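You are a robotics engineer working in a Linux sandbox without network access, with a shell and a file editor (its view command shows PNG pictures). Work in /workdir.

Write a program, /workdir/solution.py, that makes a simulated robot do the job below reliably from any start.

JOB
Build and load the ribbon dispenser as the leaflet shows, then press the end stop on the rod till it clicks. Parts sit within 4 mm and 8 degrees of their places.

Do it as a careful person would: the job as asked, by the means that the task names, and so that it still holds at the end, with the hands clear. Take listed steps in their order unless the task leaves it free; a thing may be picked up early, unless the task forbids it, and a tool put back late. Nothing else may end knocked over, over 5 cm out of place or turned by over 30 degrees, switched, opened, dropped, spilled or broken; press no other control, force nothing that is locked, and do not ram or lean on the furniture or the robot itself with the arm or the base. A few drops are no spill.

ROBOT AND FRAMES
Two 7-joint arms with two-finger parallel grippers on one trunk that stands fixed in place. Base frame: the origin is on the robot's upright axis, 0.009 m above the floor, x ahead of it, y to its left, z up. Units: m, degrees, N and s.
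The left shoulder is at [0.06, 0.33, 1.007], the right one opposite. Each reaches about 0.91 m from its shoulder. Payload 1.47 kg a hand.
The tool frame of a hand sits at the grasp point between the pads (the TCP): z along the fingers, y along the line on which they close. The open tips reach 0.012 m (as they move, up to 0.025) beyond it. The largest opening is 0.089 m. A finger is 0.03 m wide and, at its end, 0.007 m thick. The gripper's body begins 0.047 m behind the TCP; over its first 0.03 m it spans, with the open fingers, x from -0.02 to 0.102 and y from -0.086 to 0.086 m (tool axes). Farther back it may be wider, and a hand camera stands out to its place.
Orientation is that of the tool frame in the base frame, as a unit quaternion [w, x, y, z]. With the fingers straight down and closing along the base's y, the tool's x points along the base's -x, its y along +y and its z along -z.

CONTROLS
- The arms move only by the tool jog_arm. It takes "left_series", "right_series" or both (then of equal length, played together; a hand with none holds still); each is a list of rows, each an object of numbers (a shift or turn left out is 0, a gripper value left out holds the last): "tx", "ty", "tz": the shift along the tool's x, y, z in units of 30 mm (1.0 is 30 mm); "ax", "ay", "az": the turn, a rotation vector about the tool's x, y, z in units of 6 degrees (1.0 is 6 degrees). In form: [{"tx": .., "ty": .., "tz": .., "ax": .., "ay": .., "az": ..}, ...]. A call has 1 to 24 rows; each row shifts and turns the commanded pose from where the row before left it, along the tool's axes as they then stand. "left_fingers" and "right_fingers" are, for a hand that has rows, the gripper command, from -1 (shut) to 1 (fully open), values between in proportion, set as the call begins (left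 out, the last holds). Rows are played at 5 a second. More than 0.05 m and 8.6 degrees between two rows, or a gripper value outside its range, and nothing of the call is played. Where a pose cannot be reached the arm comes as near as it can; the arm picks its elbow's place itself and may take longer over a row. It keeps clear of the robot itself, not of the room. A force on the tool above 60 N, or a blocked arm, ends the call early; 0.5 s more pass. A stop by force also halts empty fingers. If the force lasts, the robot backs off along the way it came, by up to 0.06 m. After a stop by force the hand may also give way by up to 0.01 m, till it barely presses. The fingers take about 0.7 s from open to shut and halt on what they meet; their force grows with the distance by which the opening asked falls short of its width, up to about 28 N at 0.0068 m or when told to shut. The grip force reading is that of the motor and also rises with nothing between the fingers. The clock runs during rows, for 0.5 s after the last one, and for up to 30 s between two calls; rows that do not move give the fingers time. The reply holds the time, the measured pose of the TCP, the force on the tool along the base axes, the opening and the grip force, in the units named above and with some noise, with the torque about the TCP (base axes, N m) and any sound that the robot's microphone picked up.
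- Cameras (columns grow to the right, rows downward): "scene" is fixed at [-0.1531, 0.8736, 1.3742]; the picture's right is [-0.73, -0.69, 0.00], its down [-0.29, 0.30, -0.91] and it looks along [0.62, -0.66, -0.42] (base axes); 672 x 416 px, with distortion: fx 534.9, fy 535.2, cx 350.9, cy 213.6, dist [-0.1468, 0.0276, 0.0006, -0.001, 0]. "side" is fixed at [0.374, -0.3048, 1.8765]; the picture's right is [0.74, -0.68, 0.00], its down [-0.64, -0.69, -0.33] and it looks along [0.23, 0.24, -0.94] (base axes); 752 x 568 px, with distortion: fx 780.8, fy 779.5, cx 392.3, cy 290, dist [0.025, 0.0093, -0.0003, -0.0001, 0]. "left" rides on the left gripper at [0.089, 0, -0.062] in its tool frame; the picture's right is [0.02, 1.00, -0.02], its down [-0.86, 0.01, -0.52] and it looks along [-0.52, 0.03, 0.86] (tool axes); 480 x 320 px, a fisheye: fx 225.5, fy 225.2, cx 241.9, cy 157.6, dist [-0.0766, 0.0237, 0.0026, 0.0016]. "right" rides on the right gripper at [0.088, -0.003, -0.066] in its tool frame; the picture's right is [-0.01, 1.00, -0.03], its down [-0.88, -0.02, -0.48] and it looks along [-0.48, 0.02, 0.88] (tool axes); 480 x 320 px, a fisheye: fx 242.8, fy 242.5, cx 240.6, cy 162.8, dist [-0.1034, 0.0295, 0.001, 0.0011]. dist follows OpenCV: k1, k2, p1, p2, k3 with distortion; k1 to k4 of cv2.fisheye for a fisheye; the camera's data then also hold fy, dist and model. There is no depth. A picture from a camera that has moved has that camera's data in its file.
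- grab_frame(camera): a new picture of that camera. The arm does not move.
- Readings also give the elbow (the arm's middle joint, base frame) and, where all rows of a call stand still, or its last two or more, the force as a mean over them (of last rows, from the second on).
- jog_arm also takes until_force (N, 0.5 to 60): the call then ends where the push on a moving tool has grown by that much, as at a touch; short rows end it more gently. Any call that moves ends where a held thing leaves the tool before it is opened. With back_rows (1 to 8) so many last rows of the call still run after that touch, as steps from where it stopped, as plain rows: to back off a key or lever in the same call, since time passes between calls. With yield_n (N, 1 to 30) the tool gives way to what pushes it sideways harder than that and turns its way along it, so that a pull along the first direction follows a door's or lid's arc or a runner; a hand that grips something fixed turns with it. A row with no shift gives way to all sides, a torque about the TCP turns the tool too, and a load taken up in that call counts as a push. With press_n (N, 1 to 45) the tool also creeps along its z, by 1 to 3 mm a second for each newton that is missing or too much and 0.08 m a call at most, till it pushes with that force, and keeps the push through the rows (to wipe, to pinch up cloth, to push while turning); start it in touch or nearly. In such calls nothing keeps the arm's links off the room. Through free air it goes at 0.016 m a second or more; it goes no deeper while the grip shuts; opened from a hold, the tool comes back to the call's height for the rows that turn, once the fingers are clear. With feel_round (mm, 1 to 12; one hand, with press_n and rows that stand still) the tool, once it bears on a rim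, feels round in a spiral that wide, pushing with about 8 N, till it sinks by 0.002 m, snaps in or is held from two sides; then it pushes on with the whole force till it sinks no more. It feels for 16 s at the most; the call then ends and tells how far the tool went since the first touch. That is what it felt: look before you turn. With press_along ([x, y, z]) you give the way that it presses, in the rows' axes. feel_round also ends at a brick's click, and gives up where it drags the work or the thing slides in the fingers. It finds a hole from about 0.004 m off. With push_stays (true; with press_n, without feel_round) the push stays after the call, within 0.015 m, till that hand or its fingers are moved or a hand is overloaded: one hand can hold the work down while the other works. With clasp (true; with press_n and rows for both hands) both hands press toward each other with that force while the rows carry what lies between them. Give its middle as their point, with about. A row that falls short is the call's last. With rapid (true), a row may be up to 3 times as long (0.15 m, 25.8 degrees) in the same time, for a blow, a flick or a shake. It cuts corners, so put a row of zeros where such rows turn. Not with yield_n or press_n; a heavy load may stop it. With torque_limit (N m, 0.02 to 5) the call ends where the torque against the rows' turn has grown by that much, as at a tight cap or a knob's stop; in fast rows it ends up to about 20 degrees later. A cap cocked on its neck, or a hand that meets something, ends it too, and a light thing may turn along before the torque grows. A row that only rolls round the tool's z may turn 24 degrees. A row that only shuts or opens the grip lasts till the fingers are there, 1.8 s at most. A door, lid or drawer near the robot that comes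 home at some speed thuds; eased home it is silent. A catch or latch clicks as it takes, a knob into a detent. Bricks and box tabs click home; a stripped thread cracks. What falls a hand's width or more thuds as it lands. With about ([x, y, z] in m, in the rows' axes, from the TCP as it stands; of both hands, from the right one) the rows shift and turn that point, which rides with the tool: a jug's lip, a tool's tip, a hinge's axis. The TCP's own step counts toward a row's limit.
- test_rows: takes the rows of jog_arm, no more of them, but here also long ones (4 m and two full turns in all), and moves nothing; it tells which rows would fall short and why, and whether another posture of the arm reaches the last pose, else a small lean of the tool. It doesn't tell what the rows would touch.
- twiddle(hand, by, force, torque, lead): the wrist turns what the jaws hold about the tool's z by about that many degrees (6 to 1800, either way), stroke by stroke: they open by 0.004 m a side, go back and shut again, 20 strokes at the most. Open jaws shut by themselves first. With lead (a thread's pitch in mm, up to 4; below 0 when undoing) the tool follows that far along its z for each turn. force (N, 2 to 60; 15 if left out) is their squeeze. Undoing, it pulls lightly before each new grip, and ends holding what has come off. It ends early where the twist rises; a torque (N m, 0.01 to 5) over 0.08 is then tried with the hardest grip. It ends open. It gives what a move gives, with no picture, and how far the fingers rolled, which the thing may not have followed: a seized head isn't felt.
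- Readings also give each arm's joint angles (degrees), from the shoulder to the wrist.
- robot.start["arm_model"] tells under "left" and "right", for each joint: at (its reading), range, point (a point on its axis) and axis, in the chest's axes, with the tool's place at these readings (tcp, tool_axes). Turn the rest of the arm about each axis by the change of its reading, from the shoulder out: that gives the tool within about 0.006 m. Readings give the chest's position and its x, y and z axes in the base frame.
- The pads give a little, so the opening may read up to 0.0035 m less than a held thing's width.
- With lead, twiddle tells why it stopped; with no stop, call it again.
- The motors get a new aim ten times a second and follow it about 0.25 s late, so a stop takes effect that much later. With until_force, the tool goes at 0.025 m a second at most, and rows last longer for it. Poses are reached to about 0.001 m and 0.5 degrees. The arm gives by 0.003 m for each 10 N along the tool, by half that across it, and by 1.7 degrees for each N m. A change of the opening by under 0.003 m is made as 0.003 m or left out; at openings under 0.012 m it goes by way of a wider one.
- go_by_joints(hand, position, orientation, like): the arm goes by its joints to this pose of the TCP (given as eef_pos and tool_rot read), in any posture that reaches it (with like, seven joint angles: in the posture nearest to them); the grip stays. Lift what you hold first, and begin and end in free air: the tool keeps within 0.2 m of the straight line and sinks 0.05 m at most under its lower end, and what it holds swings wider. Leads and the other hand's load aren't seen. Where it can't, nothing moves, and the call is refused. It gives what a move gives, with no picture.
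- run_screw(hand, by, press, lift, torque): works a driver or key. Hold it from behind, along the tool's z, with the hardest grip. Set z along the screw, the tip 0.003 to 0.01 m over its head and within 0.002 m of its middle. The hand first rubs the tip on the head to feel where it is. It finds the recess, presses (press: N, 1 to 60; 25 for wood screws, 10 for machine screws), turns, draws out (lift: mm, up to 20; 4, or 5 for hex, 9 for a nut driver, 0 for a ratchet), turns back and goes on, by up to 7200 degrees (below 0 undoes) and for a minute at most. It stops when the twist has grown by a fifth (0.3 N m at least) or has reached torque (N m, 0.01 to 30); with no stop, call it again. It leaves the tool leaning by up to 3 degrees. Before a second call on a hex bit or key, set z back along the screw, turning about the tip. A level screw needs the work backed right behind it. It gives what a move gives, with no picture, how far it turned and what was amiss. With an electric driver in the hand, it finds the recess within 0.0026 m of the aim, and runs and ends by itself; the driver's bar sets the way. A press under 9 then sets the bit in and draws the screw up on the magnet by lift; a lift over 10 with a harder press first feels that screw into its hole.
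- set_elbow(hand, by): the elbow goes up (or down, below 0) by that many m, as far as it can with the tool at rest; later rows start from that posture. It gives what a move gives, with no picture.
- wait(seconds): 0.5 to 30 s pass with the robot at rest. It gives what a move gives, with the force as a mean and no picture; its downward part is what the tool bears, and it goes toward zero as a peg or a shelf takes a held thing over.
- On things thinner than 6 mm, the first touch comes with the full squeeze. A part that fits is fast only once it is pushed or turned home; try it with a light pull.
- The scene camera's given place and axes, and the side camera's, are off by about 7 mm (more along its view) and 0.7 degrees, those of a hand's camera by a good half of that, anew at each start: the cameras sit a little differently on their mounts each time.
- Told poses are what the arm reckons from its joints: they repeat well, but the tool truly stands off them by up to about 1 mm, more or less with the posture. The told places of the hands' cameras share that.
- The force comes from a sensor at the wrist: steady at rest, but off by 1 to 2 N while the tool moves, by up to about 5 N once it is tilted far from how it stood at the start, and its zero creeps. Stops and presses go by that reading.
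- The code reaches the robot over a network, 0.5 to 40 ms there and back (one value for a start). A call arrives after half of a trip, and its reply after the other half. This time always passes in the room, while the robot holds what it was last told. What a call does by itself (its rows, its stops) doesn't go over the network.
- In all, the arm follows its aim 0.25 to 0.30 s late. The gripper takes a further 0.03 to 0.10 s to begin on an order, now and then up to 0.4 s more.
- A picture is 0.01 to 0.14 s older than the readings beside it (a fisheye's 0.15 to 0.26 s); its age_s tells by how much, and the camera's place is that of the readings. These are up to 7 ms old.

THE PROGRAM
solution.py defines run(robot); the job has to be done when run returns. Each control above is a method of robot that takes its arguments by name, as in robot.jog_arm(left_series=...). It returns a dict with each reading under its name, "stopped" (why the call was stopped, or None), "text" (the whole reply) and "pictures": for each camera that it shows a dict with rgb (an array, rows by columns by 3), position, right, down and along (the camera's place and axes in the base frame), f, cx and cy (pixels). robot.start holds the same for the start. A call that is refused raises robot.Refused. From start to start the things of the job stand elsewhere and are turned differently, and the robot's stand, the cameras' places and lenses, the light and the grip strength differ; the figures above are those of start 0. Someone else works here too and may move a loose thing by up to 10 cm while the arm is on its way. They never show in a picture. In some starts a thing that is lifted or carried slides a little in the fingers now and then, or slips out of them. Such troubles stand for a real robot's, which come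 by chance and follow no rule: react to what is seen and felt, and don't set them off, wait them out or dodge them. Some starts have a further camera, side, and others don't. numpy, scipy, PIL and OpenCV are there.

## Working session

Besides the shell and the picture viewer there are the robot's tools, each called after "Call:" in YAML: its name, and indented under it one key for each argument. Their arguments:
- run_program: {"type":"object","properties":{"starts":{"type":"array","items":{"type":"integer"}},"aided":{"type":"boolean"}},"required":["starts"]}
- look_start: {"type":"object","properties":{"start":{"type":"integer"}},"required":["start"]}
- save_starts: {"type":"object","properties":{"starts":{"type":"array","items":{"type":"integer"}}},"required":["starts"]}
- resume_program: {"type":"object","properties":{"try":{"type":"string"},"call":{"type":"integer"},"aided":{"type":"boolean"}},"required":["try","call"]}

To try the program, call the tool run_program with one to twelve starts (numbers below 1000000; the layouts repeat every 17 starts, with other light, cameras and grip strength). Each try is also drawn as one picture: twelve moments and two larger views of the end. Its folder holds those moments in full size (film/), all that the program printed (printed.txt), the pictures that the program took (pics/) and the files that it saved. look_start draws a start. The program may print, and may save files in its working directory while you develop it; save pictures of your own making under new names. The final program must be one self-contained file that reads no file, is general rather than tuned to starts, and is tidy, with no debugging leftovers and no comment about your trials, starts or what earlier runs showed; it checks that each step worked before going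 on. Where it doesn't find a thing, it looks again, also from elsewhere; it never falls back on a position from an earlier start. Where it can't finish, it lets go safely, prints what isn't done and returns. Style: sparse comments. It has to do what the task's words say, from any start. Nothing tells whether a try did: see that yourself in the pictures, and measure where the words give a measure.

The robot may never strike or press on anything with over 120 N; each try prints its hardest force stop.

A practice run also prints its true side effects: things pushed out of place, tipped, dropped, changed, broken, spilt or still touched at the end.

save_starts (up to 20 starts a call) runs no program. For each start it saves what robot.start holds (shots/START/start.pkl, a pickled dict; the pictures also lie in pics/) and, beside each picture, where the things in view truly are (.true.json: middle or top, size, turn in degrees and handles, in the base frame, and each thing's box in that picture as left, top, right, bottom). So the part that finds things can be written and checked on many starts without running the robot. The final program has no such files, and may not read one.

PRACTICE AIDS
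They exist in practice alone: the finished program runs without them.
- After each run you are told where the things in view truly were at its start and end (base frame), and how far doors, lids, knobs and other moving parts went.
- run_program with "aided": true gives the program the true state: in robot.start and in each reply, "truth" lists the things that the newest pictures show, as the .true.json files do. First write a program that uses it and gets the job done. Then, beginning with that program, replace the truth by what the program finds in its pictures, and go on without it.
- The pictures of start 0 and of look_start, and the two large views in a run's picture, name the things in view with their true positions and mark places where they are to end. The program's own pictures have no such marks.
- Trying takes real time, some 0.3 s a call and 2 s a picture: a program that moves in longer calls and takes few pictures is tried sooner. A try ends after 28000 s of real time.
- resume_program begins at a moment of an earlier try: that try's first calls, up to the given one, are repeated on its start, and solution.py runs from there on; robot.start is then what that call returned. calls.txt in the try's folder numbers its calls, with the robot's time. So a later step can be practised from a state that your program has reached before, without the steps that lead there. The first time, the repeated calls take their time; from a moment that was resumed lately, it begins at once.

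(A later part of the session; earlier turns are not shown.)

```bash
cd /workdir && wc -l src/*.py dev/*.py && cat dev/build.sh
```

```text
    75 src/10_geom.py
   171 src/20_shapes.py
   110 src/30_camera.py
    50 src/35_calib.py
    57 src/40_fit.py
   147 src/45_find.py
   121 src/50_scene.py
    73 src/55_read.py
   212 src/60_arm.py
   154 src/70_plan.py
   229 src/80_hands.py
   217 src/90_job.py
     9 dev/across.py
  1616 dev/all.py
    28 dev/ba0.py
   100 dev/base0.py
    27 dev/cam0.py
    60 dev/dims.py
    15 dev/kin.py
    70 dev/lab.py
    23 dev/meas.py
    12 dev/mont.py
    36 dev/p1.py
    28 dev/p2.py
    27 dev/p3.py
    34 dev/p4.py
    43 dev/rec.py
     8 dev/sheet.py
    14 dev/tab.py
  3766 total
cd /workdir
if [ "$1" = final ]; then cat src/*.py | grep -v '#D$' > solution.py; else cat src/*.py dev/rec.py $1 > solution.py; fi
python -m py_compile solution.py && wc -l solution.py
```

```bash
cd /workdir && cat src/00* src/10_geom.py src/20_shapes.py src/30_camera.py 2>/dev/null
```

```text
"""Build and load the ribbon dispenser that the leaflet shows.

Lengths are in mm, angles in degrees, and poses are 4 x 4 matrices in the base frame.
"""
import collections
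import contextlib
import functools
import itertools

import cv2
import numpy as np
from scipy import fft
from scipy.optimize import least_squares, linear_sum_assignment
from scipy.spatial.transform import Rotation

inv, norm = np.linalg.inv, np.linalg.norm
UP = np.array([0.0, 0.0, 1.0])


class Trouble(Exception):
    """A step did not work."""


# ---------------------------------------------------------------- geometry

def frame(origin=(0, 0, 0), axes=np.eye(3)):
    pose = np.eye(4)
    pose[:3, :3], pose[:3, 3] = axes[:3, :3], origin
    return pose


def shift(x=0.0, y=0.0, z=0.0):
    return frame((x, y, z))


def turn(axis, angle):
    i, j = {'x': (1, 2), 'y': (2, 0), 'z': (0, 1)}[axis]
    c, s = np.cos(np.radians(angle)), np.sin(np.radians(angle))
    pose = np.eye(4)
    pose[i, i], pose[i, j], pose[j, i], pose[j, j] = c, -s, s, c
    return pose


def motion(six):
    return frame(six[:3], cv2.Rodrigues(np.radians(six[3:6]))[0])


def six_of(pose):
    return np.r_[pose[:3, 3], Rotation.from_matrix(pose[:3, :3]).as_rotvec(degrees=True)]


def apply(pose, points):
    return np.asarray(points, float) @ pose[:3, :3].T + pose[:3, 3]


def unit(vectors):
    return vectors / (norm(vectors, axis=-1, keepdims=True) + 1e-12)


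def wrap(angle, period=360):
    return (angle + period / 2) % period - period / 2


def heading(vector):
    return np.degrees(np.arctan2(vector[1], vector[0]))


def grid(*ranges):
    return np.stack(np.meshgrid(*ranges, indexing='ij'), -1).reshape(-1, len(ranges)).astype(float)


def span(reach, step):
    return np.arange(-int(reach / step), int(reach / step) + 1) * step


# ---------------------------------------------------------------- shapes
# Each part's x axis runs along the rod toward the knob. Sizes are nominal and get scaled.

AXLE = 39.1
PITCH = 31.0
BASE_END = 99.3
DIVIDER_FOOT, DIVIDER_TOP = -27.2, 14.3
REEL_RADIUS = 25.8
ROD_TIP, KNOB_START, KNOB_END = -114.5, 95.5, 116.0
STOP_END = 10.2


def oblong(y0, y1, z0, z1):
    return np.array([(y0, z0), (y1, z0), (y1, z1), (y0, z1)], float)


def arc(radius, y=0.0, z=0.0, start=0, end=345):
    angles = np.radians(np.arange(start, end + 1, 15))
    return np.c_[y + radius * np.cos(angles), z + radius * np.sin(angles)]


def arch(half, foot, top, radius):
    return np.r_[[(-half, foot), (half, foot)], arc(radius, half - radius, top - radius, 0, 90),
                 arc(radius, radius - half, top - radius, 90, 180)]


class Shape:
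    """Convex prisms, with samples (point, tangent, two normals, smooth) of their edges."""

    def __init__(self, step, bore=0.0):
        self.step, self.bore, self.firsts = step, bore, []
        self.edges, self.planes, self.corners = np.zeros((0, 13)), np.zeros((0, 4)), np.zeros((0, 3))

    def line(self, a, b, first, second, smooth=False):
        a, b = np.array(a, float), np.array(b, float)
        count = max(1, round(norm(b - a) / self.step))
        points = a + np.outer((np.arange(count) + 0.5) / count, b - a)
        rest = np.tile(np.r_[unit(b - a), first, second, smooth], (count, 1))
        self.edges = np.r_[self.edges, np.c_[points, rest]]
        return self

    def mark(self, outline, x, facing):
        for a, b in zip(outline, np.roll(outline, -1, 0)):
            self.line((x, *a), (x, *b), (facing, 0, 0), (facing, 0, 0))
        return self

    def prism(self, outline, x0, x1, caps=True, sides=True):
        following = np.roll(outline, -1, 0)
        normals = unit((following - outline)[:, ::-1] * (1, -1))
        normals *= np.sign(normals[0] @ (outline[0] - outline.mean(0)))
        walls = np.c_[np.zeros(len(outline)), normals, (normals * outline).sum(1)]
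        self.firsts.append(len(self.planes))
        self.planes = np.r_[self.planes, walls, [(-1, 0, 0, -x0), (1, 0, 0, x1)]]
        self.corners = np.r_[self.corners, [(x, *a) for x in (x0, x1) for a in outline]]
        for a, b, wall, before in zip(outline, following, walls[:, :3], np.roll(walls[:, :3], 1, 0)):
            if caps:
                self.line((x0, *a), (x0, *b), wall, (-1, 0, 0))
                self.line((x1, *a), (x1, *b), wall, (1, 0, 0))
            if sides:
                self.line((x0, *a), (x1, *a), wall, before, wall @ before > 0.9)
        return self

    def reach(self):
        return norm(self.corners, axis=1).max()

    def skin(self):
        return self.edges[::1 + len(self.edges) // 150, :3]

    def flesh(self):
        """Points well inside, where the part shows its colour."""
        low, high = self.corners.min(0), self.corners.max(0)
        points = grid(*(span(reach, 5) for reach in np.maximum(-low, high)))
        return points[(self.distance(points) < -2.5) & (norm(points[:, 1:], axis=1) >= self.bore)]

    def blocks(self, points, eye):
        room = self.planes[:, 3] - 0.3 - points @ self.planes[:, :3].T
        rate = (eye - points) @ self.planes[:, :3].T + 1e-9
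        enter = np.maximum.reduceat(np.where(rate < 0, room / rate, 0), self.firsts, 1)
        leave = np.minimum.reduceat(np.where(rate > 0, room / rate, 1), self.firsts, 1)
        return (enter < leave).any(1)

    def distance(self, points):
        beyond = points @ self.planes[:, :3].T - self.planes[:, 3]
        return np.maximum.reduceat(beyond, self.firsts, 1).min(1)


def base_shape():
    shape, inner = Shape(4), 89.8
    for side in (-1, 1):
        shape.prism(arch(35.5, 1.5, 55.5, 12), *sorted((side * inner, side * BASE_END)))
        shape.mark(arc(4.4, 0, AXLE)[::2], side * BASE_END, side)
        shape.mark(arc(4.4, 0, AXLE)[::2], side * inner, -side)
        shape.prism(oblong(side * 31, side * 35.3, 1.5, 30.3), -inner, inner, caps=False)
        wedge = np.array([(11, 13), (27, 28.1), (31, 28.1), (31, 13)]) * (side, 1)
        for bay in range(-3, 3):
            ends = bay * PITCH + 3, (bay + 1) * PITCH - 3
            shape.prism(wedge, *ends, caps=False, sides=False)
            for x in ends:
                if abs(x) < 2.5 * PITCH:
                    shape.line((x, *wedge[0]), (x, *wedge[1]), UP, UP)
    return shape.prism(oblong(-31, 31, 1.5, 12), -inner, inner, caps=False, sides=False)


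def tray_shape(x, y):
    shape = Shape(8)
    for side in (-1, 1):
        shape.prism(oblong(side * y, side * (y - 3.8), 1, 12), -x, x, caps=False)
        shape.prism(oblong(-y, y, 1, 12), *sorted((side * x, side * (x - 3.8))), sides=False)
    return shape.prism(oblong(-y, y, 0, 4.5), 1 - x, x - 1, caps=False, sides=False)


@functools.cache
def gripper_shape(opening):
    shape, tip = Shape(5), tip_reach(opening)
    for side in (-1, 1):
        finger = np.array([(0, tip), (7, tip), (13, tip - 16), (13, tip - 50), (0, tip - 50)])
        shape.prism((finger + (opening / 2, 0)) * (side, 1), -15, 15)
        links = [(opening / 2, tip - 45), (opening / 2 + 22, tip - 45), (opening / 2 + 42, -70), (10, -70)]
        shape.prism(np.array(links) * (side, 1), -18, 18)
    return shape.prism(oblong(-60, 60, -200, -66), -35, 38)


def tip_reach(opening):
    return np.interp(opening, (0, 15, 30, 50, 70, 89), (24.4, 25.4, 25, 23, 19, 12.5))


BASE = base_shape()
DIVIDER = Shape(3, bore=8).prism(arch(29.3, DIVIDER_FOOT, DIVIDER_TOP, 11.6), -3, 3)
DIVIDER.mark(arc(5.2)[::2], -3, -1).mark(arc(5.2)[::2], 3, 1)
REEL = Shape(3, bore=17).prism(arc(REEL_RADIUS), -8.7, 8.7).mark(arc(14), -8.7, -1).mark(arc(14), 8.7, 1)
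ROD = Shape(4).prism(arc(3.6), ROD_TIP + 3, KNOB_START, caps=False).prism(arc(10.3), KNOB_START, KNOB_END)
ROD.prism(arc(1.5)[::2], ROD_TIP, ROD_TIP + 0.5, sides=False)
STOP = Shape(2.5).prism(arc(10.6), -STOP_END, STOP_END)
TRAYS = tray_shape(91.2, 105.7), tray_shape(134.3, 105.7)


class Body:
    def __init__(self, shape=None, pose=np.eye(4), scale=1.0, name=''):
        self.shape, self.pose, self.scale, self.name, self.rating = shape, pose, scale, name, 0.0

    @property
    def centre(self):
        return self.pose[:3, 3]

    @property
    def axis(self):
        return self.pose[:3, 0]

    def at(self, pose):
        return Body(self.shape, pose, self.scale, self.name)

    def outer(self, points):
        return apply(self.pose, np.multiply(points, self.scale))

    def inner(self, points):
        return (points - self.centre) @ self.pose[:3, :3] / self.scale

    def blocks(self, points, eye):
        points, eye = self.inner(points), self.inner(eye)
        near = eye @ eye - (unit(points - eye) @ eye) ** 2 < self.shape.reach ** 2
        if near.any():
            near[near] = self.shape.blocks(points[near], eye)
        return near

    def distance(self, points):
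        return self.shape.distance(self.inner(points)) * self.scale


# ---------------------------------------------------------------- cameras

HUES = {'red': 357, 'orange': 25, 'yellow': 48, 'green': 115, 'blue': 215, 'purple': 285}


def sample(image, pixels, mode=cv2.INTER_LINEAR):
    return cv2.remap(image, np.asarray(pixels, np.float32), None, mode)


def blur(image, sigma):
    return cv2.GaussianBlur(image, (0, 0), sigma)


def step_up(value, width):
    return 0.5 + 0.5 * np.tanh(value / width)


def edge_field(image, faint):
    """Thin edges as doubled-angle vectors whose length levels off above the slope `faint`."""
    gx, gy = (cv2.Sobel(image, cv2.CV_32F, *order, scale=0.125) for order in ((1, 0), (0, 1)))
    field = np.dstack([(gx * gx - gy * gy).mean(2), (2 * gx * gy).mean(2)])
    power = norm(field, axis=2)
    angle = np.arctan2(field[..., 1], field[..., 0]) / 2
    across = np.dstack([np.cos(angle), np.sin(angle)])
    pixels = np.dstack(np.indices(power.shape)[::-1])
    crest = (power >= sample(power, pixels + across)) & (power >= sample(power, pixels - across))
    return field * (crest / (power + faint ** 2))[..., None].astype(np.float32)


class Camera(Body):
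    """The pose is the camera's offset from where it is told to sit."""
    white, wood = np.ones(3, np.float32), 0.3


class Shot:
    def __init__(self, picture, camera, grippers):
        self.camera, self.grippers, self.play = camera, grippers, Body()
        u, _, vt = np.linalg.svd(np.c_[picture['right'], picture['down'], picture['along']])
        self.told = frame(np.multiply(picture['position'], 1000), u @ vt)
        self.focal = np.array([picture['f'], picture['fy']])
        self.middle = np.array([picture['cx'], picture['cy']])
        self.lens = np.r_[np.asarray(picture['dist'])[::-1], 1]
        self.rgb = np.ascontiguousarray(picture['rgb'], np.uint8)
        self.image = blur(self.rgb.astype(np.float32), 0.6)
        radius = norm(np.dstack(np.indices(self.rgb.shape[:2])[::-1]) - self.middle, axis=2)
        lit = np.percentile(radius[self.image.max(2) > 25], 99.8) - 4
        self.valid = np.pad((radius < lit)[3:-3, 3:-3], 3).astype(np.float32)
        self.level = float(np.median(self.image[radius < 150])) + 1
        self.faint = 0.025 * self.level
        self.edges = edge_field(self.image, self.faint) * self.valid[..., None]
        self.soft_edges = blur(self.edges, 1.5) * 3.5

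    @property
    def pose(self):
        return self.told @ self.camera.pose @ self.play.pose

    def project(self, points):
        local = apply(inv(self.pose), points)
        radius = np.hypot(local[..., 0], local[..., 1]) + 1e-9
        angle = np.arctan2(radius, local[..., 2])
        bent = angle * np.polyval(self.lens, np.minimum(angle, 1.4) ** 2)
        return local[..., :2] * (bent / radius)[..., None] * self.focal + self.middle

    def linearise(self, points):
        pixels = self.project(points[:, None] + np.eye(4, 3) * 0.1)
        return pixels[:, 3], (pixels[:, :3] - pixels[:, 3:]) * 10

    def rays(self, pixels):
        """Directions in the camera's own axes."""
        plane = (pixels - self.middle) / self.focal
        angles = np.linspace(0, 1.4, 500)
        angle = np.interp(norm(plane, axis=-1), angles * np.polyval(self.lens, angles ** 2), angles)[..., None]
        return np.concatenate([unit(plane) * np.sin(angle), np.cos(angle)], -1)

    def sees(self, points, bodies=()):
        column, row = np.clip(self.project(points), 0, np.array(self.valid.shape[::-1]) - 1).astype(int).T
        seen, eye = self.valid[row, column] > 0, self.pose[:3, 3]
        for body in (*self.grippers, *bodies):
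            seen[seen] = ~body.blocks(points[seen], eye)
        return seen

    def tones(self, pixels):
        """Hue, saturation and brightness against the picture's median, with the cast taken out."""
        hsv = cv2.cvtColor(sample(self.image, pixels) / self.camera.white / self.level, cv2.COLOR_RGB2HSV)
        return np.moveaxis(hsv, 2, 0)

    def tint(self, name, pixels):
        """How much the pixels look like the named part, from 0 to 1."""
        (hue, saturation, value), wood = self.tones(pixels), self.camera.wood
        if name == 'divider':
            return step_up(0.65 * wood - saturation, 0.25 * wood) * step_up(value - 0.55, 0.15)
        if name == 'stop':
            return step_up(0.1 + 0.6 * wood - saturation, 0.12) * step_up(0.65 - value, 0.15)
        if name == 'knob':
            return step_up(saturation - 0.15, 0.1) * step_up(0.8 - value, 0.15) * np.exp(-(wrap(hue - 8) / 22) ** 4)
        wanted = HUES.get(name, 40)
        width, least = (16, wood + 0.13) if 10 < wanted < 60 else (20, 0.35) if name == 'red' else (45, 0.15)
        return np.exp(-(wrap(hue - wanted) / width) ** 4) * step_up(saturation - least, 0.1)

    def outline(self, body, others):
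        """Points and tangents of the body's edges that are in view."""
        edges = body.shape.edges
        toward = body.inner(self.pose[:3, 3]) - edges[:, :3]
        first, second = ((toward * edges[:, k:k + 3]).sum(1) > 0 for k in (6, 9))
        edges = edges[np.where(edges[:, 12] > 0, first ^ second, first | second)]
        points = body.outer(edges[:, :3])
        seen = self.sees(points, [body, *others])
        return points[seen], edges[seen, 3:6] @ body.pose[:3, :3].T
```

```bash
cd /workdir && cat src/35_calib.py src/40_fit.py src/45_find.py src/50_scene.py src/55_read.py
```

```text
def tie_points(shots):
    """Features that two pictures share: the pairs of shots and the pairs of rays."""
    sift = cv2.SIFT_create(contrastThreshold=0.012, enable_precise_upscale=True)
    features = []
    for shot in shots:
        keys, codes = sift.detectAndCompute(cv2.cvtColor(shot.rgb, cv2.COLOR_RGB2GRAY), None)
        rays = shot.rays(np.array([key.pt for key in keys]))
        keep = shot.sees(apply(shot.pose, rays * 250)) & np.array([key.size < 12 for key in keys])
        features.append((rays[keep], np.sqrt(codes / codes.sum(1, keepdims=True))[keep]))
    pairs, rays = [], []
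    for i, j in itertools.combinations(range(len(shots)), 2):
        if min(len(features[i][0]), len(features[j][0])) < 2:
            continue
        for best, second in cv2.BFMatcher().knnMatch(features[i][1], features[j][1], k=2):
            if best.distance < 0.75 * second.distance:
                pairs.append((i, j))
                rays.append((features[i][0][best.queryIdx], features[j][0][best.trainIdx]))
    return np.array(pairs), np.array(rays)


def intersect(shots, pairs, rays):
    """Where each pair of rays meets, by how many pixels it misses, and whether that tells much."""
    poses = np.array([shot.pose for shot in shots])[pairs]
    a, b = np.einsum('nkij,nkj->kni', poses[..., :3, :3], rays)
    baseline, normal = poses[:, 1, :3, 3] - poses[:, 0, :3, 3], np.cross(a, b)
    levers = np.cross(baseline, [b, a])
    depths = (levers * normal).sum(2) / ((normal ** 2).sum(1) + 1e-12)
    miss = (normal * baseline).sum(1) / np.sqrt((levers ** 2).sum((0, 2)) + 1e-9) * shots[0].focal[0]
    return poses[:, 0, :3, 3] + a * depths[0, :, None], miss, (depths.min(0) > 130) & (depths.max(0) < 4000)


def calibrate(shots, cameras):
    """Find how the cameras sit on their mounts; returns the points that were seen twice."""
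    pairs, rays = tie_points(shots)
    spread = np.array([3, 3, 6, 0.35, 0.35, 0.35])

    def misses(offsets, keep):
        for camera, six in zip(cameras, offsets.reshape(-1, 6)):
            camera.pose = motion(six * spread)
        miss = intersect(shots, pairs[keep], rays[keep])[1]
        return np.r_[np.sign(miss) * np.sqrt(np.log1p((miss / limit * 6) ** 2)), offsets]

    offsets = np.zeros(6 * len(cameras))
    for limit in (9, 2.5):
        _, miss, sound = intersect(shots, pairs, rays)
        offsets = least_squares(misses, offsets, args=(sound & (abs(miss) < limit),), max_nfev=25).x
    points, miss, sound = intersect(shots, pairs, rays)
    return points[sound & (abs(miss) < 0.8)]


# ---------------------------------------------------------------- fitting shapes to pictures

def image_normals(tangents, slopes):
    return unit(np.einsum('ni,nij->nj', tangents, slopes))[:, ::-1] * (1, -1)


def nearest_edges(shot, pixels, normals, reach):
    """Distance along each normal to the likeliest edge, and how clear that edge is."""
    steps = span(2 * reach + 2, 0.5)
    across = pixels[:, None] + steps[:, None] * normals[:, None]
    along = (normals[:, ::-1] * (1, -1))[:, None]
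    strip = sum(sample(shot.image, across + k * along, cv2.INTER_CUBIC) for k in (-1, 0, 1)) / 3
    slope = np.sqrt(((strip[:, 2:] - strip[:, :-2]) ** 2).mean(2))
    before, here, after, steps = slope[:, :-2], slope[:, 1:-1], slope[:, 2:], steps[2:-2]
    clear = (here >= before) * (here > after) * here ** 2 / (here ** 2 + shot.faint ** 2)
    best = np.arange(len(pixels)), np.argmax(clear * here ** 0.25 * np.exp(-0.5 * (steps / reach) ** 2), 1)
    between = 0.25 * (after - before)[best] / np.maximum((2 * here - before - after)[best], 1e-6)
    return steps[best[1]] + np.clip(between, -0.25, 0.25), clear[best]


def adjust(freedom, shots, others=(), reaches=(2, 2, 1.5, 1, 1, 1)):
    """Move bodies onto the edges in the pictures; returns each one's share of edges found.

    `freedom` gives each body's, camera's or shot's expected error: shifts, turns, percent of size.
    """
    slots = {body: slice(7 * k, 7 * k + 7) for k, body in enumerate(freedom)}
    spread = np.concatenate([np.r_[errors, 0][:7] for errors in freedom.values()]).astype(float)
    parts = [body for body in freedom if body.shape]
    total = np.zeros(len(spread))
    for reach in reaches:
        matrix, vector = np.eye(len(spread)), -total
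        tally = {part: np.array([0.0, 10.0]) for part in parts}
        for shot, part in itertools.product(shots, parts):
            points, tangents = shot.outline(part, {*parts, *others} - {part})
            if len(points) < 3:
                continue
            pixels, slopes = shot.linearise(points)
            normals = image_normals(tangents, slopes)
            miss, clear = nearest_edges(shot, pixels, normals, reach)
            gain = np.einsum('nij,nj->ni', slopes, normals)
            rows = np.zeros((len(points), len(spread)))
            for body, pose, sign in ((part, part.pose, 1), (shot.camera, shot.pose, -1), (shot.play, shot.pose, -1)):
                if body in slots:
                    lever, push = (points - pose[:3, 3]) @ pose[:3, :3], sign * gain @ pose[:3, :3]
                    rows[:, slots[body]] = np.c_[push, np.radians(np.cross(lever, push)), (lever * push).sum(1) / 100]
            rows *= spread
            weighted = rows.T * clear / (1 + (miss / reach) ** 2) ** 2
            matrix, vector = matrix + weighted @ rows, vector + weighted @ miss
            tally[part] += clear @ np.exp(-miss ** 2), len(miss)
        step = np.linalg.solve(matrix, vector)
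        total += step
        for body, slot in slots.items():
            change = (step * spread)[slot]
            body.pose, body.scale = body.pose @ motion(change), body.scale * (1 + change[6] / 100)
    return [found / count for found, count in tally.values()]


def patches(body):
    """The body's coloured portions: the name of each one's look, and points within it."""
    if body.shape is ROD:
        knob = ROD.flesh[:, 0] > KNOB_START
        return [('rod', body.outer(ROD.flesh[~knob])), ('knob', body.outer(ROD.flesh[knob]))]
    return [(body.name, body.outer(body.shape.flesh))] if body.shape in (DIVIDER, REEL, STOP) else []


def patches_in_view(body, shot, others):
    for name, points in patches(body):
        points = points[::1 + len(points) // 50]
        points = points[shot.sees(points, others)]
        if len(points):
            yield name, points


def tint_of(body, shots, others):
    tints = [shot.tint(name, shot.project(points[None]))[0]
             for shot in shots for name, points in patches_in_view(body, shot, others)]
    return np.concatenate([[0], *tints]).mean()


def scatter(body, spread, shots, others, count=500):
    """Try many small moves of the body and keep the one that suits the pictures best."""
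    moves = np.random.default_rng(0).uniform(-1, 1, (count, 6)) * spread[:6]
    moves[0] = 0
    poses = np.c_[Rotation.from_rotvec(moves[:, 3:], degrees=True).as_matrix() - np.eye(3), moves[:, :3, None]]
    changes = (body.pose[:3, :3] @ poses).reshape(count, 12)

    def moved(shot, points):
        pixels, slopes = shot.linearise(points)
        levers = np.c_[body.inner(points) * body.scale, np.ones(len(points))]
        flows = np.einsum('nij,nk->iknj', slopes, levers).reshape(12, -1)
        return pixels + (changes @ flows).reshape(count, -1, 2), slopes

    edges, tints = [np.zeros((count, 1))], [np.zeros((count, 1))]
    for shot in shots:
        points, tangents = shot.outline(body, others)
        if len(points):
            stride = 1 + len(points) // 150
            pixels, slopes = moved(shot, points[::stride])
            x, y = image_normals(tangents[::stride], slopes).T
            field = sample(shot.soft_edges, pixels)
            edges.append(field[..., 0] * (x * x - y * y) + field[..., 1] * 2 * x * y)
        tints += [shot.tint(name, moved(shot, points)[0]) for name, points in patches_in_view(body, shot, others)]
    body.pose = body.pose @ motion(moves[np.argmax(np.hstack(edges).mean(1) + np.hstack(tints).mean(1))])


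def best_views(point, shots, count=6):
    seeing = [shot for shot in shots if shot.sees(point[None])[0]]
    return sorted(seeing, key=lambda shot: norm(shot.pose[:3, 3] - point))[:count]


def fit(body, spread, shots, others=()):
    """A copy of the body moved onto the pictures, with a rating of the match from 0 to 1."""
    others = [other for other in others if other is not body and norm(other.centre - body.centre) < 200]
    body, spread = body.at(body.pose), np.array(spread, float)
    for share in (1, 0.4):
        scatter(body, spread * share, shots, others)
    body.rating = adjust({body: spread}, shots, others)[0]
    if patches(body):
        body.rating *= min(1.0, 0.4 + tint_of(body, shots, others))
    return body


def best_of(bodies):
    return max(bodies, key=lambda body: body.rating)


class Layers:
    """What several pictures agree on in level planes above the table."""
    CELL = 2.0

    def __init__(self, shots, around=None, least=0.3):
        middle, self.size = ((640, 0), (288, 768)) if around is None else (around[:2], (192, 192))
        self.corner = middle - np.multiply(self.size, self.CELL / 2)
        self.shots, self.cache, self.strokes = shots, {}, {}
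        for shot in shots:
            rows, columns = np.nonzero(norm(shot.edges, axis=2) > least)
            pixels, doubled = np.c_[columns, rows], shot.edges[rows, columns] @ (1, 1j)
            tangent = 0.5j * np.sqrt(doubled / abs(doubled))
            half = np.c_[tangent.real, tangent.imag]
            self.strokes[shot] = shot.rays(np.array([pixels - half, pixels + half])) @ shot.pose[:3, :3].T, abs(doubled)

    def cells(self, points):
        return ((points[..., :2] - self.corner) / self.CELL)[..., ::-1]

    def cover(self, shot, height):
        """Each cell's pixel in the picture, and the picture's weight there."""
        coarse = grid(*(np.arange(1.5, size, 4) for size in self.size)) * self.CELL + self.corner
        points = np.c_[coarse, np.full(len(coarse), height)]
        weight = shot.sees(points) * (300 / np.maximum(norm(points - shot.pose[:3, 3], axis=1), 280)) ** 3
        planes = np.c_[shot.project(points), weight].reshape(self.size[0] // 4, -1, 3).astype(np.float32)
        planes = cv2.resize(planes, self.size[::-1])
        return planes[..., :2], planes[..., 2]

    def edge_map(self, shot, height):
        (rays, strength), eye = self.strokes[shot], shot.pose[:3, 3]
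        a, b = (eye[:2] + rays[..., :2] * (height - eye[2]) / np.minimum(rays[..., 2:], -0.01) - self.corner) / self.CELL
        cells, stroke = np.round((a + b) / 2).astype(int), (b - a) @ (1, 1j)
        inside = ((cells >= 0) & (cells < self.size)).all(1)
        field = np.zeros(self.size, np.complex64)
        np.add.at(field, tuple(cells[inside].T), (strength * stroke ** 2 / (abs(stroke) + 1e-9))[inside])
        return blur(field.view(np.float32).reshape(*self.size, 2), 0.9).view(np.complex64)[..., 0] * 2

    def spectrum(self, name, height):
        if (name, height) not in self.cache:
            total, weights = 0.0, 0.5
            for shot in self.shots:
                pixels, weight = self.cover(shot, height)
                layer = self.edge_map(shot, height) if name == 'edges' else np.sqrt(shot.tint(name, pixels))
                total, weights = total + layer * weight, weights + weight
            self.cache[name, height] = fft.fft2((total / weights) ** (1 if name == 'edges' else 3))
        return self.cache[name, height]

    def candidates(self, body, yaws, count):
        """The likeliest places for a body that keeps its height and attitude."""
        edges, up = body.shape.edges, body.pose[2, :3]
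        first, second = edges[:, 6:9] @ up, edges[:, 9:12] @ up
        edges = edges[(abs(edges[:, 3:6] @ up) < 0.75)
                      & np.where(edges[:, 12] > 0, first * second < 0, np.maximum(first, second) > 0.6)]
        groups = [('edges', body.outer(edges[:, :3]), (edges[:, 3:6] @ body.pose[:2, :3].T @ (1, 1j)) ** 2, 4)]
        groups += [(name, points, np.ones(len(points)), 12) for name, points in patches(body)]
        best, best_yaw = np.full(self.size, -np.inf), np.zeros(self.size)
        for yaw in yaws:
            spin, product = np.exp(1j * np.radians(yaw)), 0.0
            for name, points, weights, thickness in groups:
                cells = np.round((points - body.centre)[:, :2] @ (1, 1j) * spin / self.CELL)
                levels = np.round((points[:, 2] - body.centre[2]) / thickness) * thickness + round(body.centre[2])
                for height in np.unique(levels):
                    kernel, here = np.zeros(self.size, np.complex64), levels == height
                    np.add.at(kernel, (cells.real[here].astype(int), cells.imag[here].astype(int)),
                              weights[here] * (spin ** 2 if name == 'edges' else 1) / len(points))
                    product = product + self.spectrum(name, height) * fft.fft2(kernel).conj()
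            score = fft.ifft2(product).real
            best_yaw[score > best], best = yaw, np.maximum(best, score)
        found = []
        for _ in range(count):
            cell = np.unravel_index(np.argmax(best), self.size)
            place = shift(*(self.corner + np.array(cell) * self.CELL), body.centre[2])
            found.append(body.at(place @ turn('z', best_yaw[cell]) @ frame(axes=body.pose)))
            found[-1].rating = best[cell]
            for point in np.vstack([place[:3, 3], *(points for _, points in patches(found[-1]))]):
                cv2.circle(best, self.cells(point).astype(int).tolist(), 5, -1.0, -1)
        return found


# ---------------------------------------------------------------- the scene

SHAPES = {'base': BASE, 'divider': DIVIDER, 'rod': ROD, 'stop': STOP, **dict.fromkeys(HUES, REEL)}
UPRIGHT = {BASE: (0, 3), DIVIDER: (31.7, 6), REEL: (30, 12), ROD: (18, 1.5), STOP: (16, 20)}
SPREAD = {BASE: (4, 4, 3, 0, 0, 2), DIVIDER: (2, 4, 3, 1, 2, 5), REEL: (4, 4, 4, 0, 4, 12),
          ROD: (6, 3, 7, 0, 4, 1.5), STOP: (4, 4, 6, 0, 5, 30)}


class Scene:
    """Where the table, the leaflet and the things are."""

    def __init__(self, cloud, shots):
        x, y, z = cloud.T
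        low = (abs(x - 630) < 190) & (abs(y) < 650) & (abs(z - 730) < 130)
        if low.sum() < 10:
            raise Trouble('the table was not found')
        self.table, self.parts, self.fitted = np.percentile(z[low], 25) - 3, [], []
        layers = Layers(shots)
        self.base = self.largest(layers, BASE, (4, 4, 6, 0, 0, 2, 3), (0.95, 1, 1.05))
        self.table, self.scale, self.base.name = self.base.centre[2], self.base.scale, 'base'
        self.trays = [self.largest(layers, shape, (4, 4, 1, 0, 0, 2, 1), [self.scale]) for shape in TRAYS]
        self.leaflet = self.find_leaflet(cloud)
        self.room = self.find_room(Layers(shots, least=0.85))

    @property
    def bodies(self):
        return [self.base, *self.trays, *self.parts]

    def clearance(self, points, without=None):
        gaps = [body.distance(points).min() for body in self.bodies
                if body is not without and norm(points - body.centre, axis=1).min() < body.shape.reach + 60]
        return min(gaps, default=60.0)

    def seat(self, along, base_pose=None):
        """A pose on the rod's line."""
        return (self.base.pose if base_pose is None else base_pose) @ shift(along * self.scale, 0, AXLE * self.scale)

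    def named(self, name):
        return [part for part in self.parts if part.name == name]

    def largest(self, layers, shape, spread, scales):
        found = []
        for scale in scales:
            for guess in layers.candidates(Body(shape, shift(z=self.table), scale), range(0, 180, 3), 2):
                found.append(fit(guess, spread, best_views(guess.centre, layers.shots)))
                found[-1].rating *= guess.rating
        return best_of(found)

    def find_leaflet(self, cloud):
        """The points of the plane that leans back behind the work."""
        points = cloud[(abs(cloud[:, 0] - 980) < 250) & (abs(cloud[:, 2] - self.table - 170) < 150)]
        points, best = points[abs(points[:, 1]) < 750], cloud[:0]
        for a, b, c in np.random.default_rng(0).choice(points, (400, 3)) if len(points) else ():
            normal = unit(np.cross(b - a, c - a))
            near = points[abs((points - a) @ normal) < 4]
            if abs(normal[0]) > 0.4 and len(near) > len(best):
                best = near
        return best

    def find_room(self, layers):
        """A lookup of how far a point is from the table's front edge and from things not of the job."""
        field = fft.ifft2(layers.spectrum('edges', round(self.table))).astype(np.complex64)
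        corners = np.vstack([body.outer(body.shape.corners) for body in self.bodies])
        (_, right), (back, left) = corners[:, :2].min(0), corners[:, :2].max(0)
        y, lines = np.arange(right, left, 4), grid(np.arange(360, 700, 2), span(0.4, 0.005))
        lines = lines[(lines[:, :1] + lines[:, 1:] * corners[:, 1] < corners[:, 0] + 5).all(1)]
        spots = np.dstack(np.broadcast_arrays(lines[:, :1] + lines[:, 1:] * y, y))
        front, slope = lines[np.argmin(sample(field.real.copy(), layers.cells(spots)).mean(1))]
        x, y = np.indices(layers.size) * layers.CELL + layers.corner[:, None, None]
        free = (blur(abs(field), 2) < 0.22).astype(np.uint8)
        for body in self.bodies:
            outline = body.outer(body.shape.corners + 25 * np.sign(body.shape.corners))
            cv2.fillConvexPoly(free, cv2.convexHull(layers.cells(outline).astype(np.int32)), 1)
        free &= (x > front + slope * y + 10) & (x < back) & (y > right) & (y < left)
        room = cv2.distanceTransform(free, cv2.DIST_L2, 5) * layers.CELL
        self.dbg = field, room  #D
        return lambda points: sample(room, layers.cells(points)[None])[0]

    def learn_colours(self, shots):
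        """Take each camera's white from the leaflet's paper and its wood colour from the trays."""
        floor = np.vstack([tray.outer(grid(span(75, 15), span(90, 15), [6])) for tray in self.trays])
        for camera in {shot.camera for shot in shots}:
            own = [shot for shot in shots if shot.camera is camera]
            paper = np.vstack([sample(cv2.dilate(shot.image, np.ones((7, 7))), shot.project(self.leaflet[None]))[0]
                               [shot.sees(self.leaflet)] for shot in own])
            if len(paper):
                camera.white = np.median(paper / paper.mean(1, keepdims=True), 0)
            wood = np.hstack([shot.tones(shot.project(floor[None]))[1, 0, shot.sees(floor)] for shot in own])
            camera.wood = max(0.18, float(np.median(wood)))

    def search(self, name, layers, count=1, lost=None):
        """Matches for the named part that overlap no known part, the best first."""
        shape, others = SHAPES[name], [body for body in (self.base, *self.parts) if body is not lost]
        if shape is BASE:
            others = [body for body in others if body not in self.fitted]
        height, step = UPRIGHT[shape]
        stances = [(shift(z=self.table + height * self.scale), np.arange(0, 360 if shape is ROD else 180, step), SPREAD[shape])]
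        if shape in (DIVIDER, REEL, STOP):
            flat = shift(z=self.table + 3 + shape.corners[:, 0].max()) @ turn('y', 90)
            stances.append((flat, range(0, 360, 10) if shape is DIVIDER else [0], (6, 4, 4, 6, 12, 12)))
        matches = []
        for pose, yaws, spread in stances:
            guesses = layers.candidates(Body(shape, pose, self.scale, name), yaws, count + 3)
            for guess in guesses:
                if guess.rating > 0.6 * guesses[count - 1].rating:
                    shots = best_views(guess.centre, layers.shots)
                    spins = (0, 60, 120) if shape is STOP else [0]
                    matches.append(best_of([fit(guess.at(guess.pose @ turn('z', spin)), spread, shots, others)
                                            for spin in spins]))
                    matches[-1].g = guess.rating  #D
        kept = []
        for match in sorted(matches, key=lambda match: -match.rating):
            if not any(overlap(match, other) for other in others + kept):
                kept.append(match)
        return kept


def overlap(body, other):
    return (other.distance(body.outer(body.shape.flesh)) < 1).mean() > 0.2


def leaflet_frame(points, table):
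    """Origin on the lower edge, x to the reader's right, y up the page, z toward the reader."""
    middle = np.percentile(points, (2, 98), axis=0).mean(0)
    normal = np.linalg.svd(points - points.mean(0), full_matrices=False)[2][2]
    normal *= -np.sign(normal[0])
    right = unit(np.cross(UP, normal))
    up = np.cross(normal, right)
    middle -= normal * (normal @ (middle - points.mean(0)))
    return frame(middle + up * (table - middle[2]) / up[2], np.c_[right, up, normal])


def name_hues(hues):
    _, columns = linear_sum_assignment(wrap(np.subtract.outer(hues, list(HUES.values()))) ** 2)
    return [list(HUES)[column] for column in columns]


def mean_hue(hues, weights):
    return np.angle((weights * np.exp(1j * np.radians(hues))).sum(-1), deg=True)


def read_order(page, shots):
    """The reels' colours from left to right, and whether the leaflet's drawings agree on them."""
    points = apply(page, grid(np.arange(0, 300, 1.5), span(330, 1.5), [0])[:, (1, 0, 2)])
    total, weights = 0.0, 1e-9
    for shot in best_views(apply(page, (100, 100, 0)), shots):
        way = points - shot.pose[:3, 3]
        weight = (shot.sees(points) * (way @ page[:3, 2] * 300 / (way ** 2).sum(1)) ** 6).reshape(200, -1, 1)
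        picture = sample(shot.rgb, shot.project(points).reshape(200, -1, 2)) / shot.camera.white
        total, weights = total + picture * weight, weights + weight
    mosaic = cv2.GaussianBlur((total / weights).astype(np.float32), (0, 0), 0.8, sigmaY=2)
    hue, saturation, _ = cv2.split(cv2.cvtColor(mosaic, cv2.COLOR_RGB2HSV))

    # The reels in the view from above, in the finished view and in the two loading steps.
    slots = np.arange(6)
    drawings = np.array([np.c_[(slots - 2.5) * 11.1, 0 * slots], np.c_[slots * 11.3 - 131, 21 - slots * 1.7],
                         np.c_[slots % 3 * 15.8 + slots // 3 * 100 - 120, 143 - slots % 3 * 4.2]]) / 1.5
    anchors = grid(np.arange(hue.shape[1]), np.arange(20, 80))
    spots = np.vstack([anchors[:, None] + drawings.reshape(-1, 2) * size for size in (0.94, 0.97, 1, 1.03, 1.06)])
    score = np.zeros(len(spots))
    for wanted in HUES.values():
        look = np.exp(-(wrap(hue - wanted) / (40 if 100 < wanted < 300 else 16)) ** 2) * np.minimum(saturation, 0.6)
        seen = np.vstack([sample(look, some) for some in np.split(spots, 5)])
        score += seen.reshape(-1, 3, 6).sum(1).max(1)
    hues, strengths = (sample(plane, spots[np.argmax(score)].reshape(3, 6, 2)) for plane in (hue, saturation))
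    order = name_hues(mean_hue(hues.T, strengths.T))
    return order, sum(name_hues(row) == order for row in hues) >= 2


def contrast(body, shots, facing, dark, light, others):
    """By what share the points `dark` on a face are darker than `light`; None if it is not in view."""
    total = weights = 0.0
    points = body.outer(np.vstack([dark, light]))
    for shot in shots:
        way = body.inner(shot.pose[:3, 3]) - dark.mean(0)
        if unit(way) @ facing > 0.35 and norm(way) < 400 and shot.sees(points, others).mean() > 0.95:
            value = sample(shot.image, shot.project(points[None]))[0].mean(1)
            weight = (way @ facing / (way @ way)) ** 4
            total += weight * (1 - value[:len(dark)].mean() / value[len(dark):].mean())
            weights += weight
    return total / weights if weights else None


def label_contrast(base, side, shots, others):
    heights = np.arange(17, 22)
    return contrast(base, shots, (0, side, 0), grid(span(22, 1), [side * 35.5], heights),
                    grid((-31, -29, 29, 31), [side * 35.5], heights), others)


def hole_contrast(stop, end, shots, others):
    dark, light = (np.c_[np.full(24, end * STOP_END), arc(radius)] for radius in (1.5, 7))
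    return contrast(stop, shots, (end, 0, 0), dark, light, others)
```

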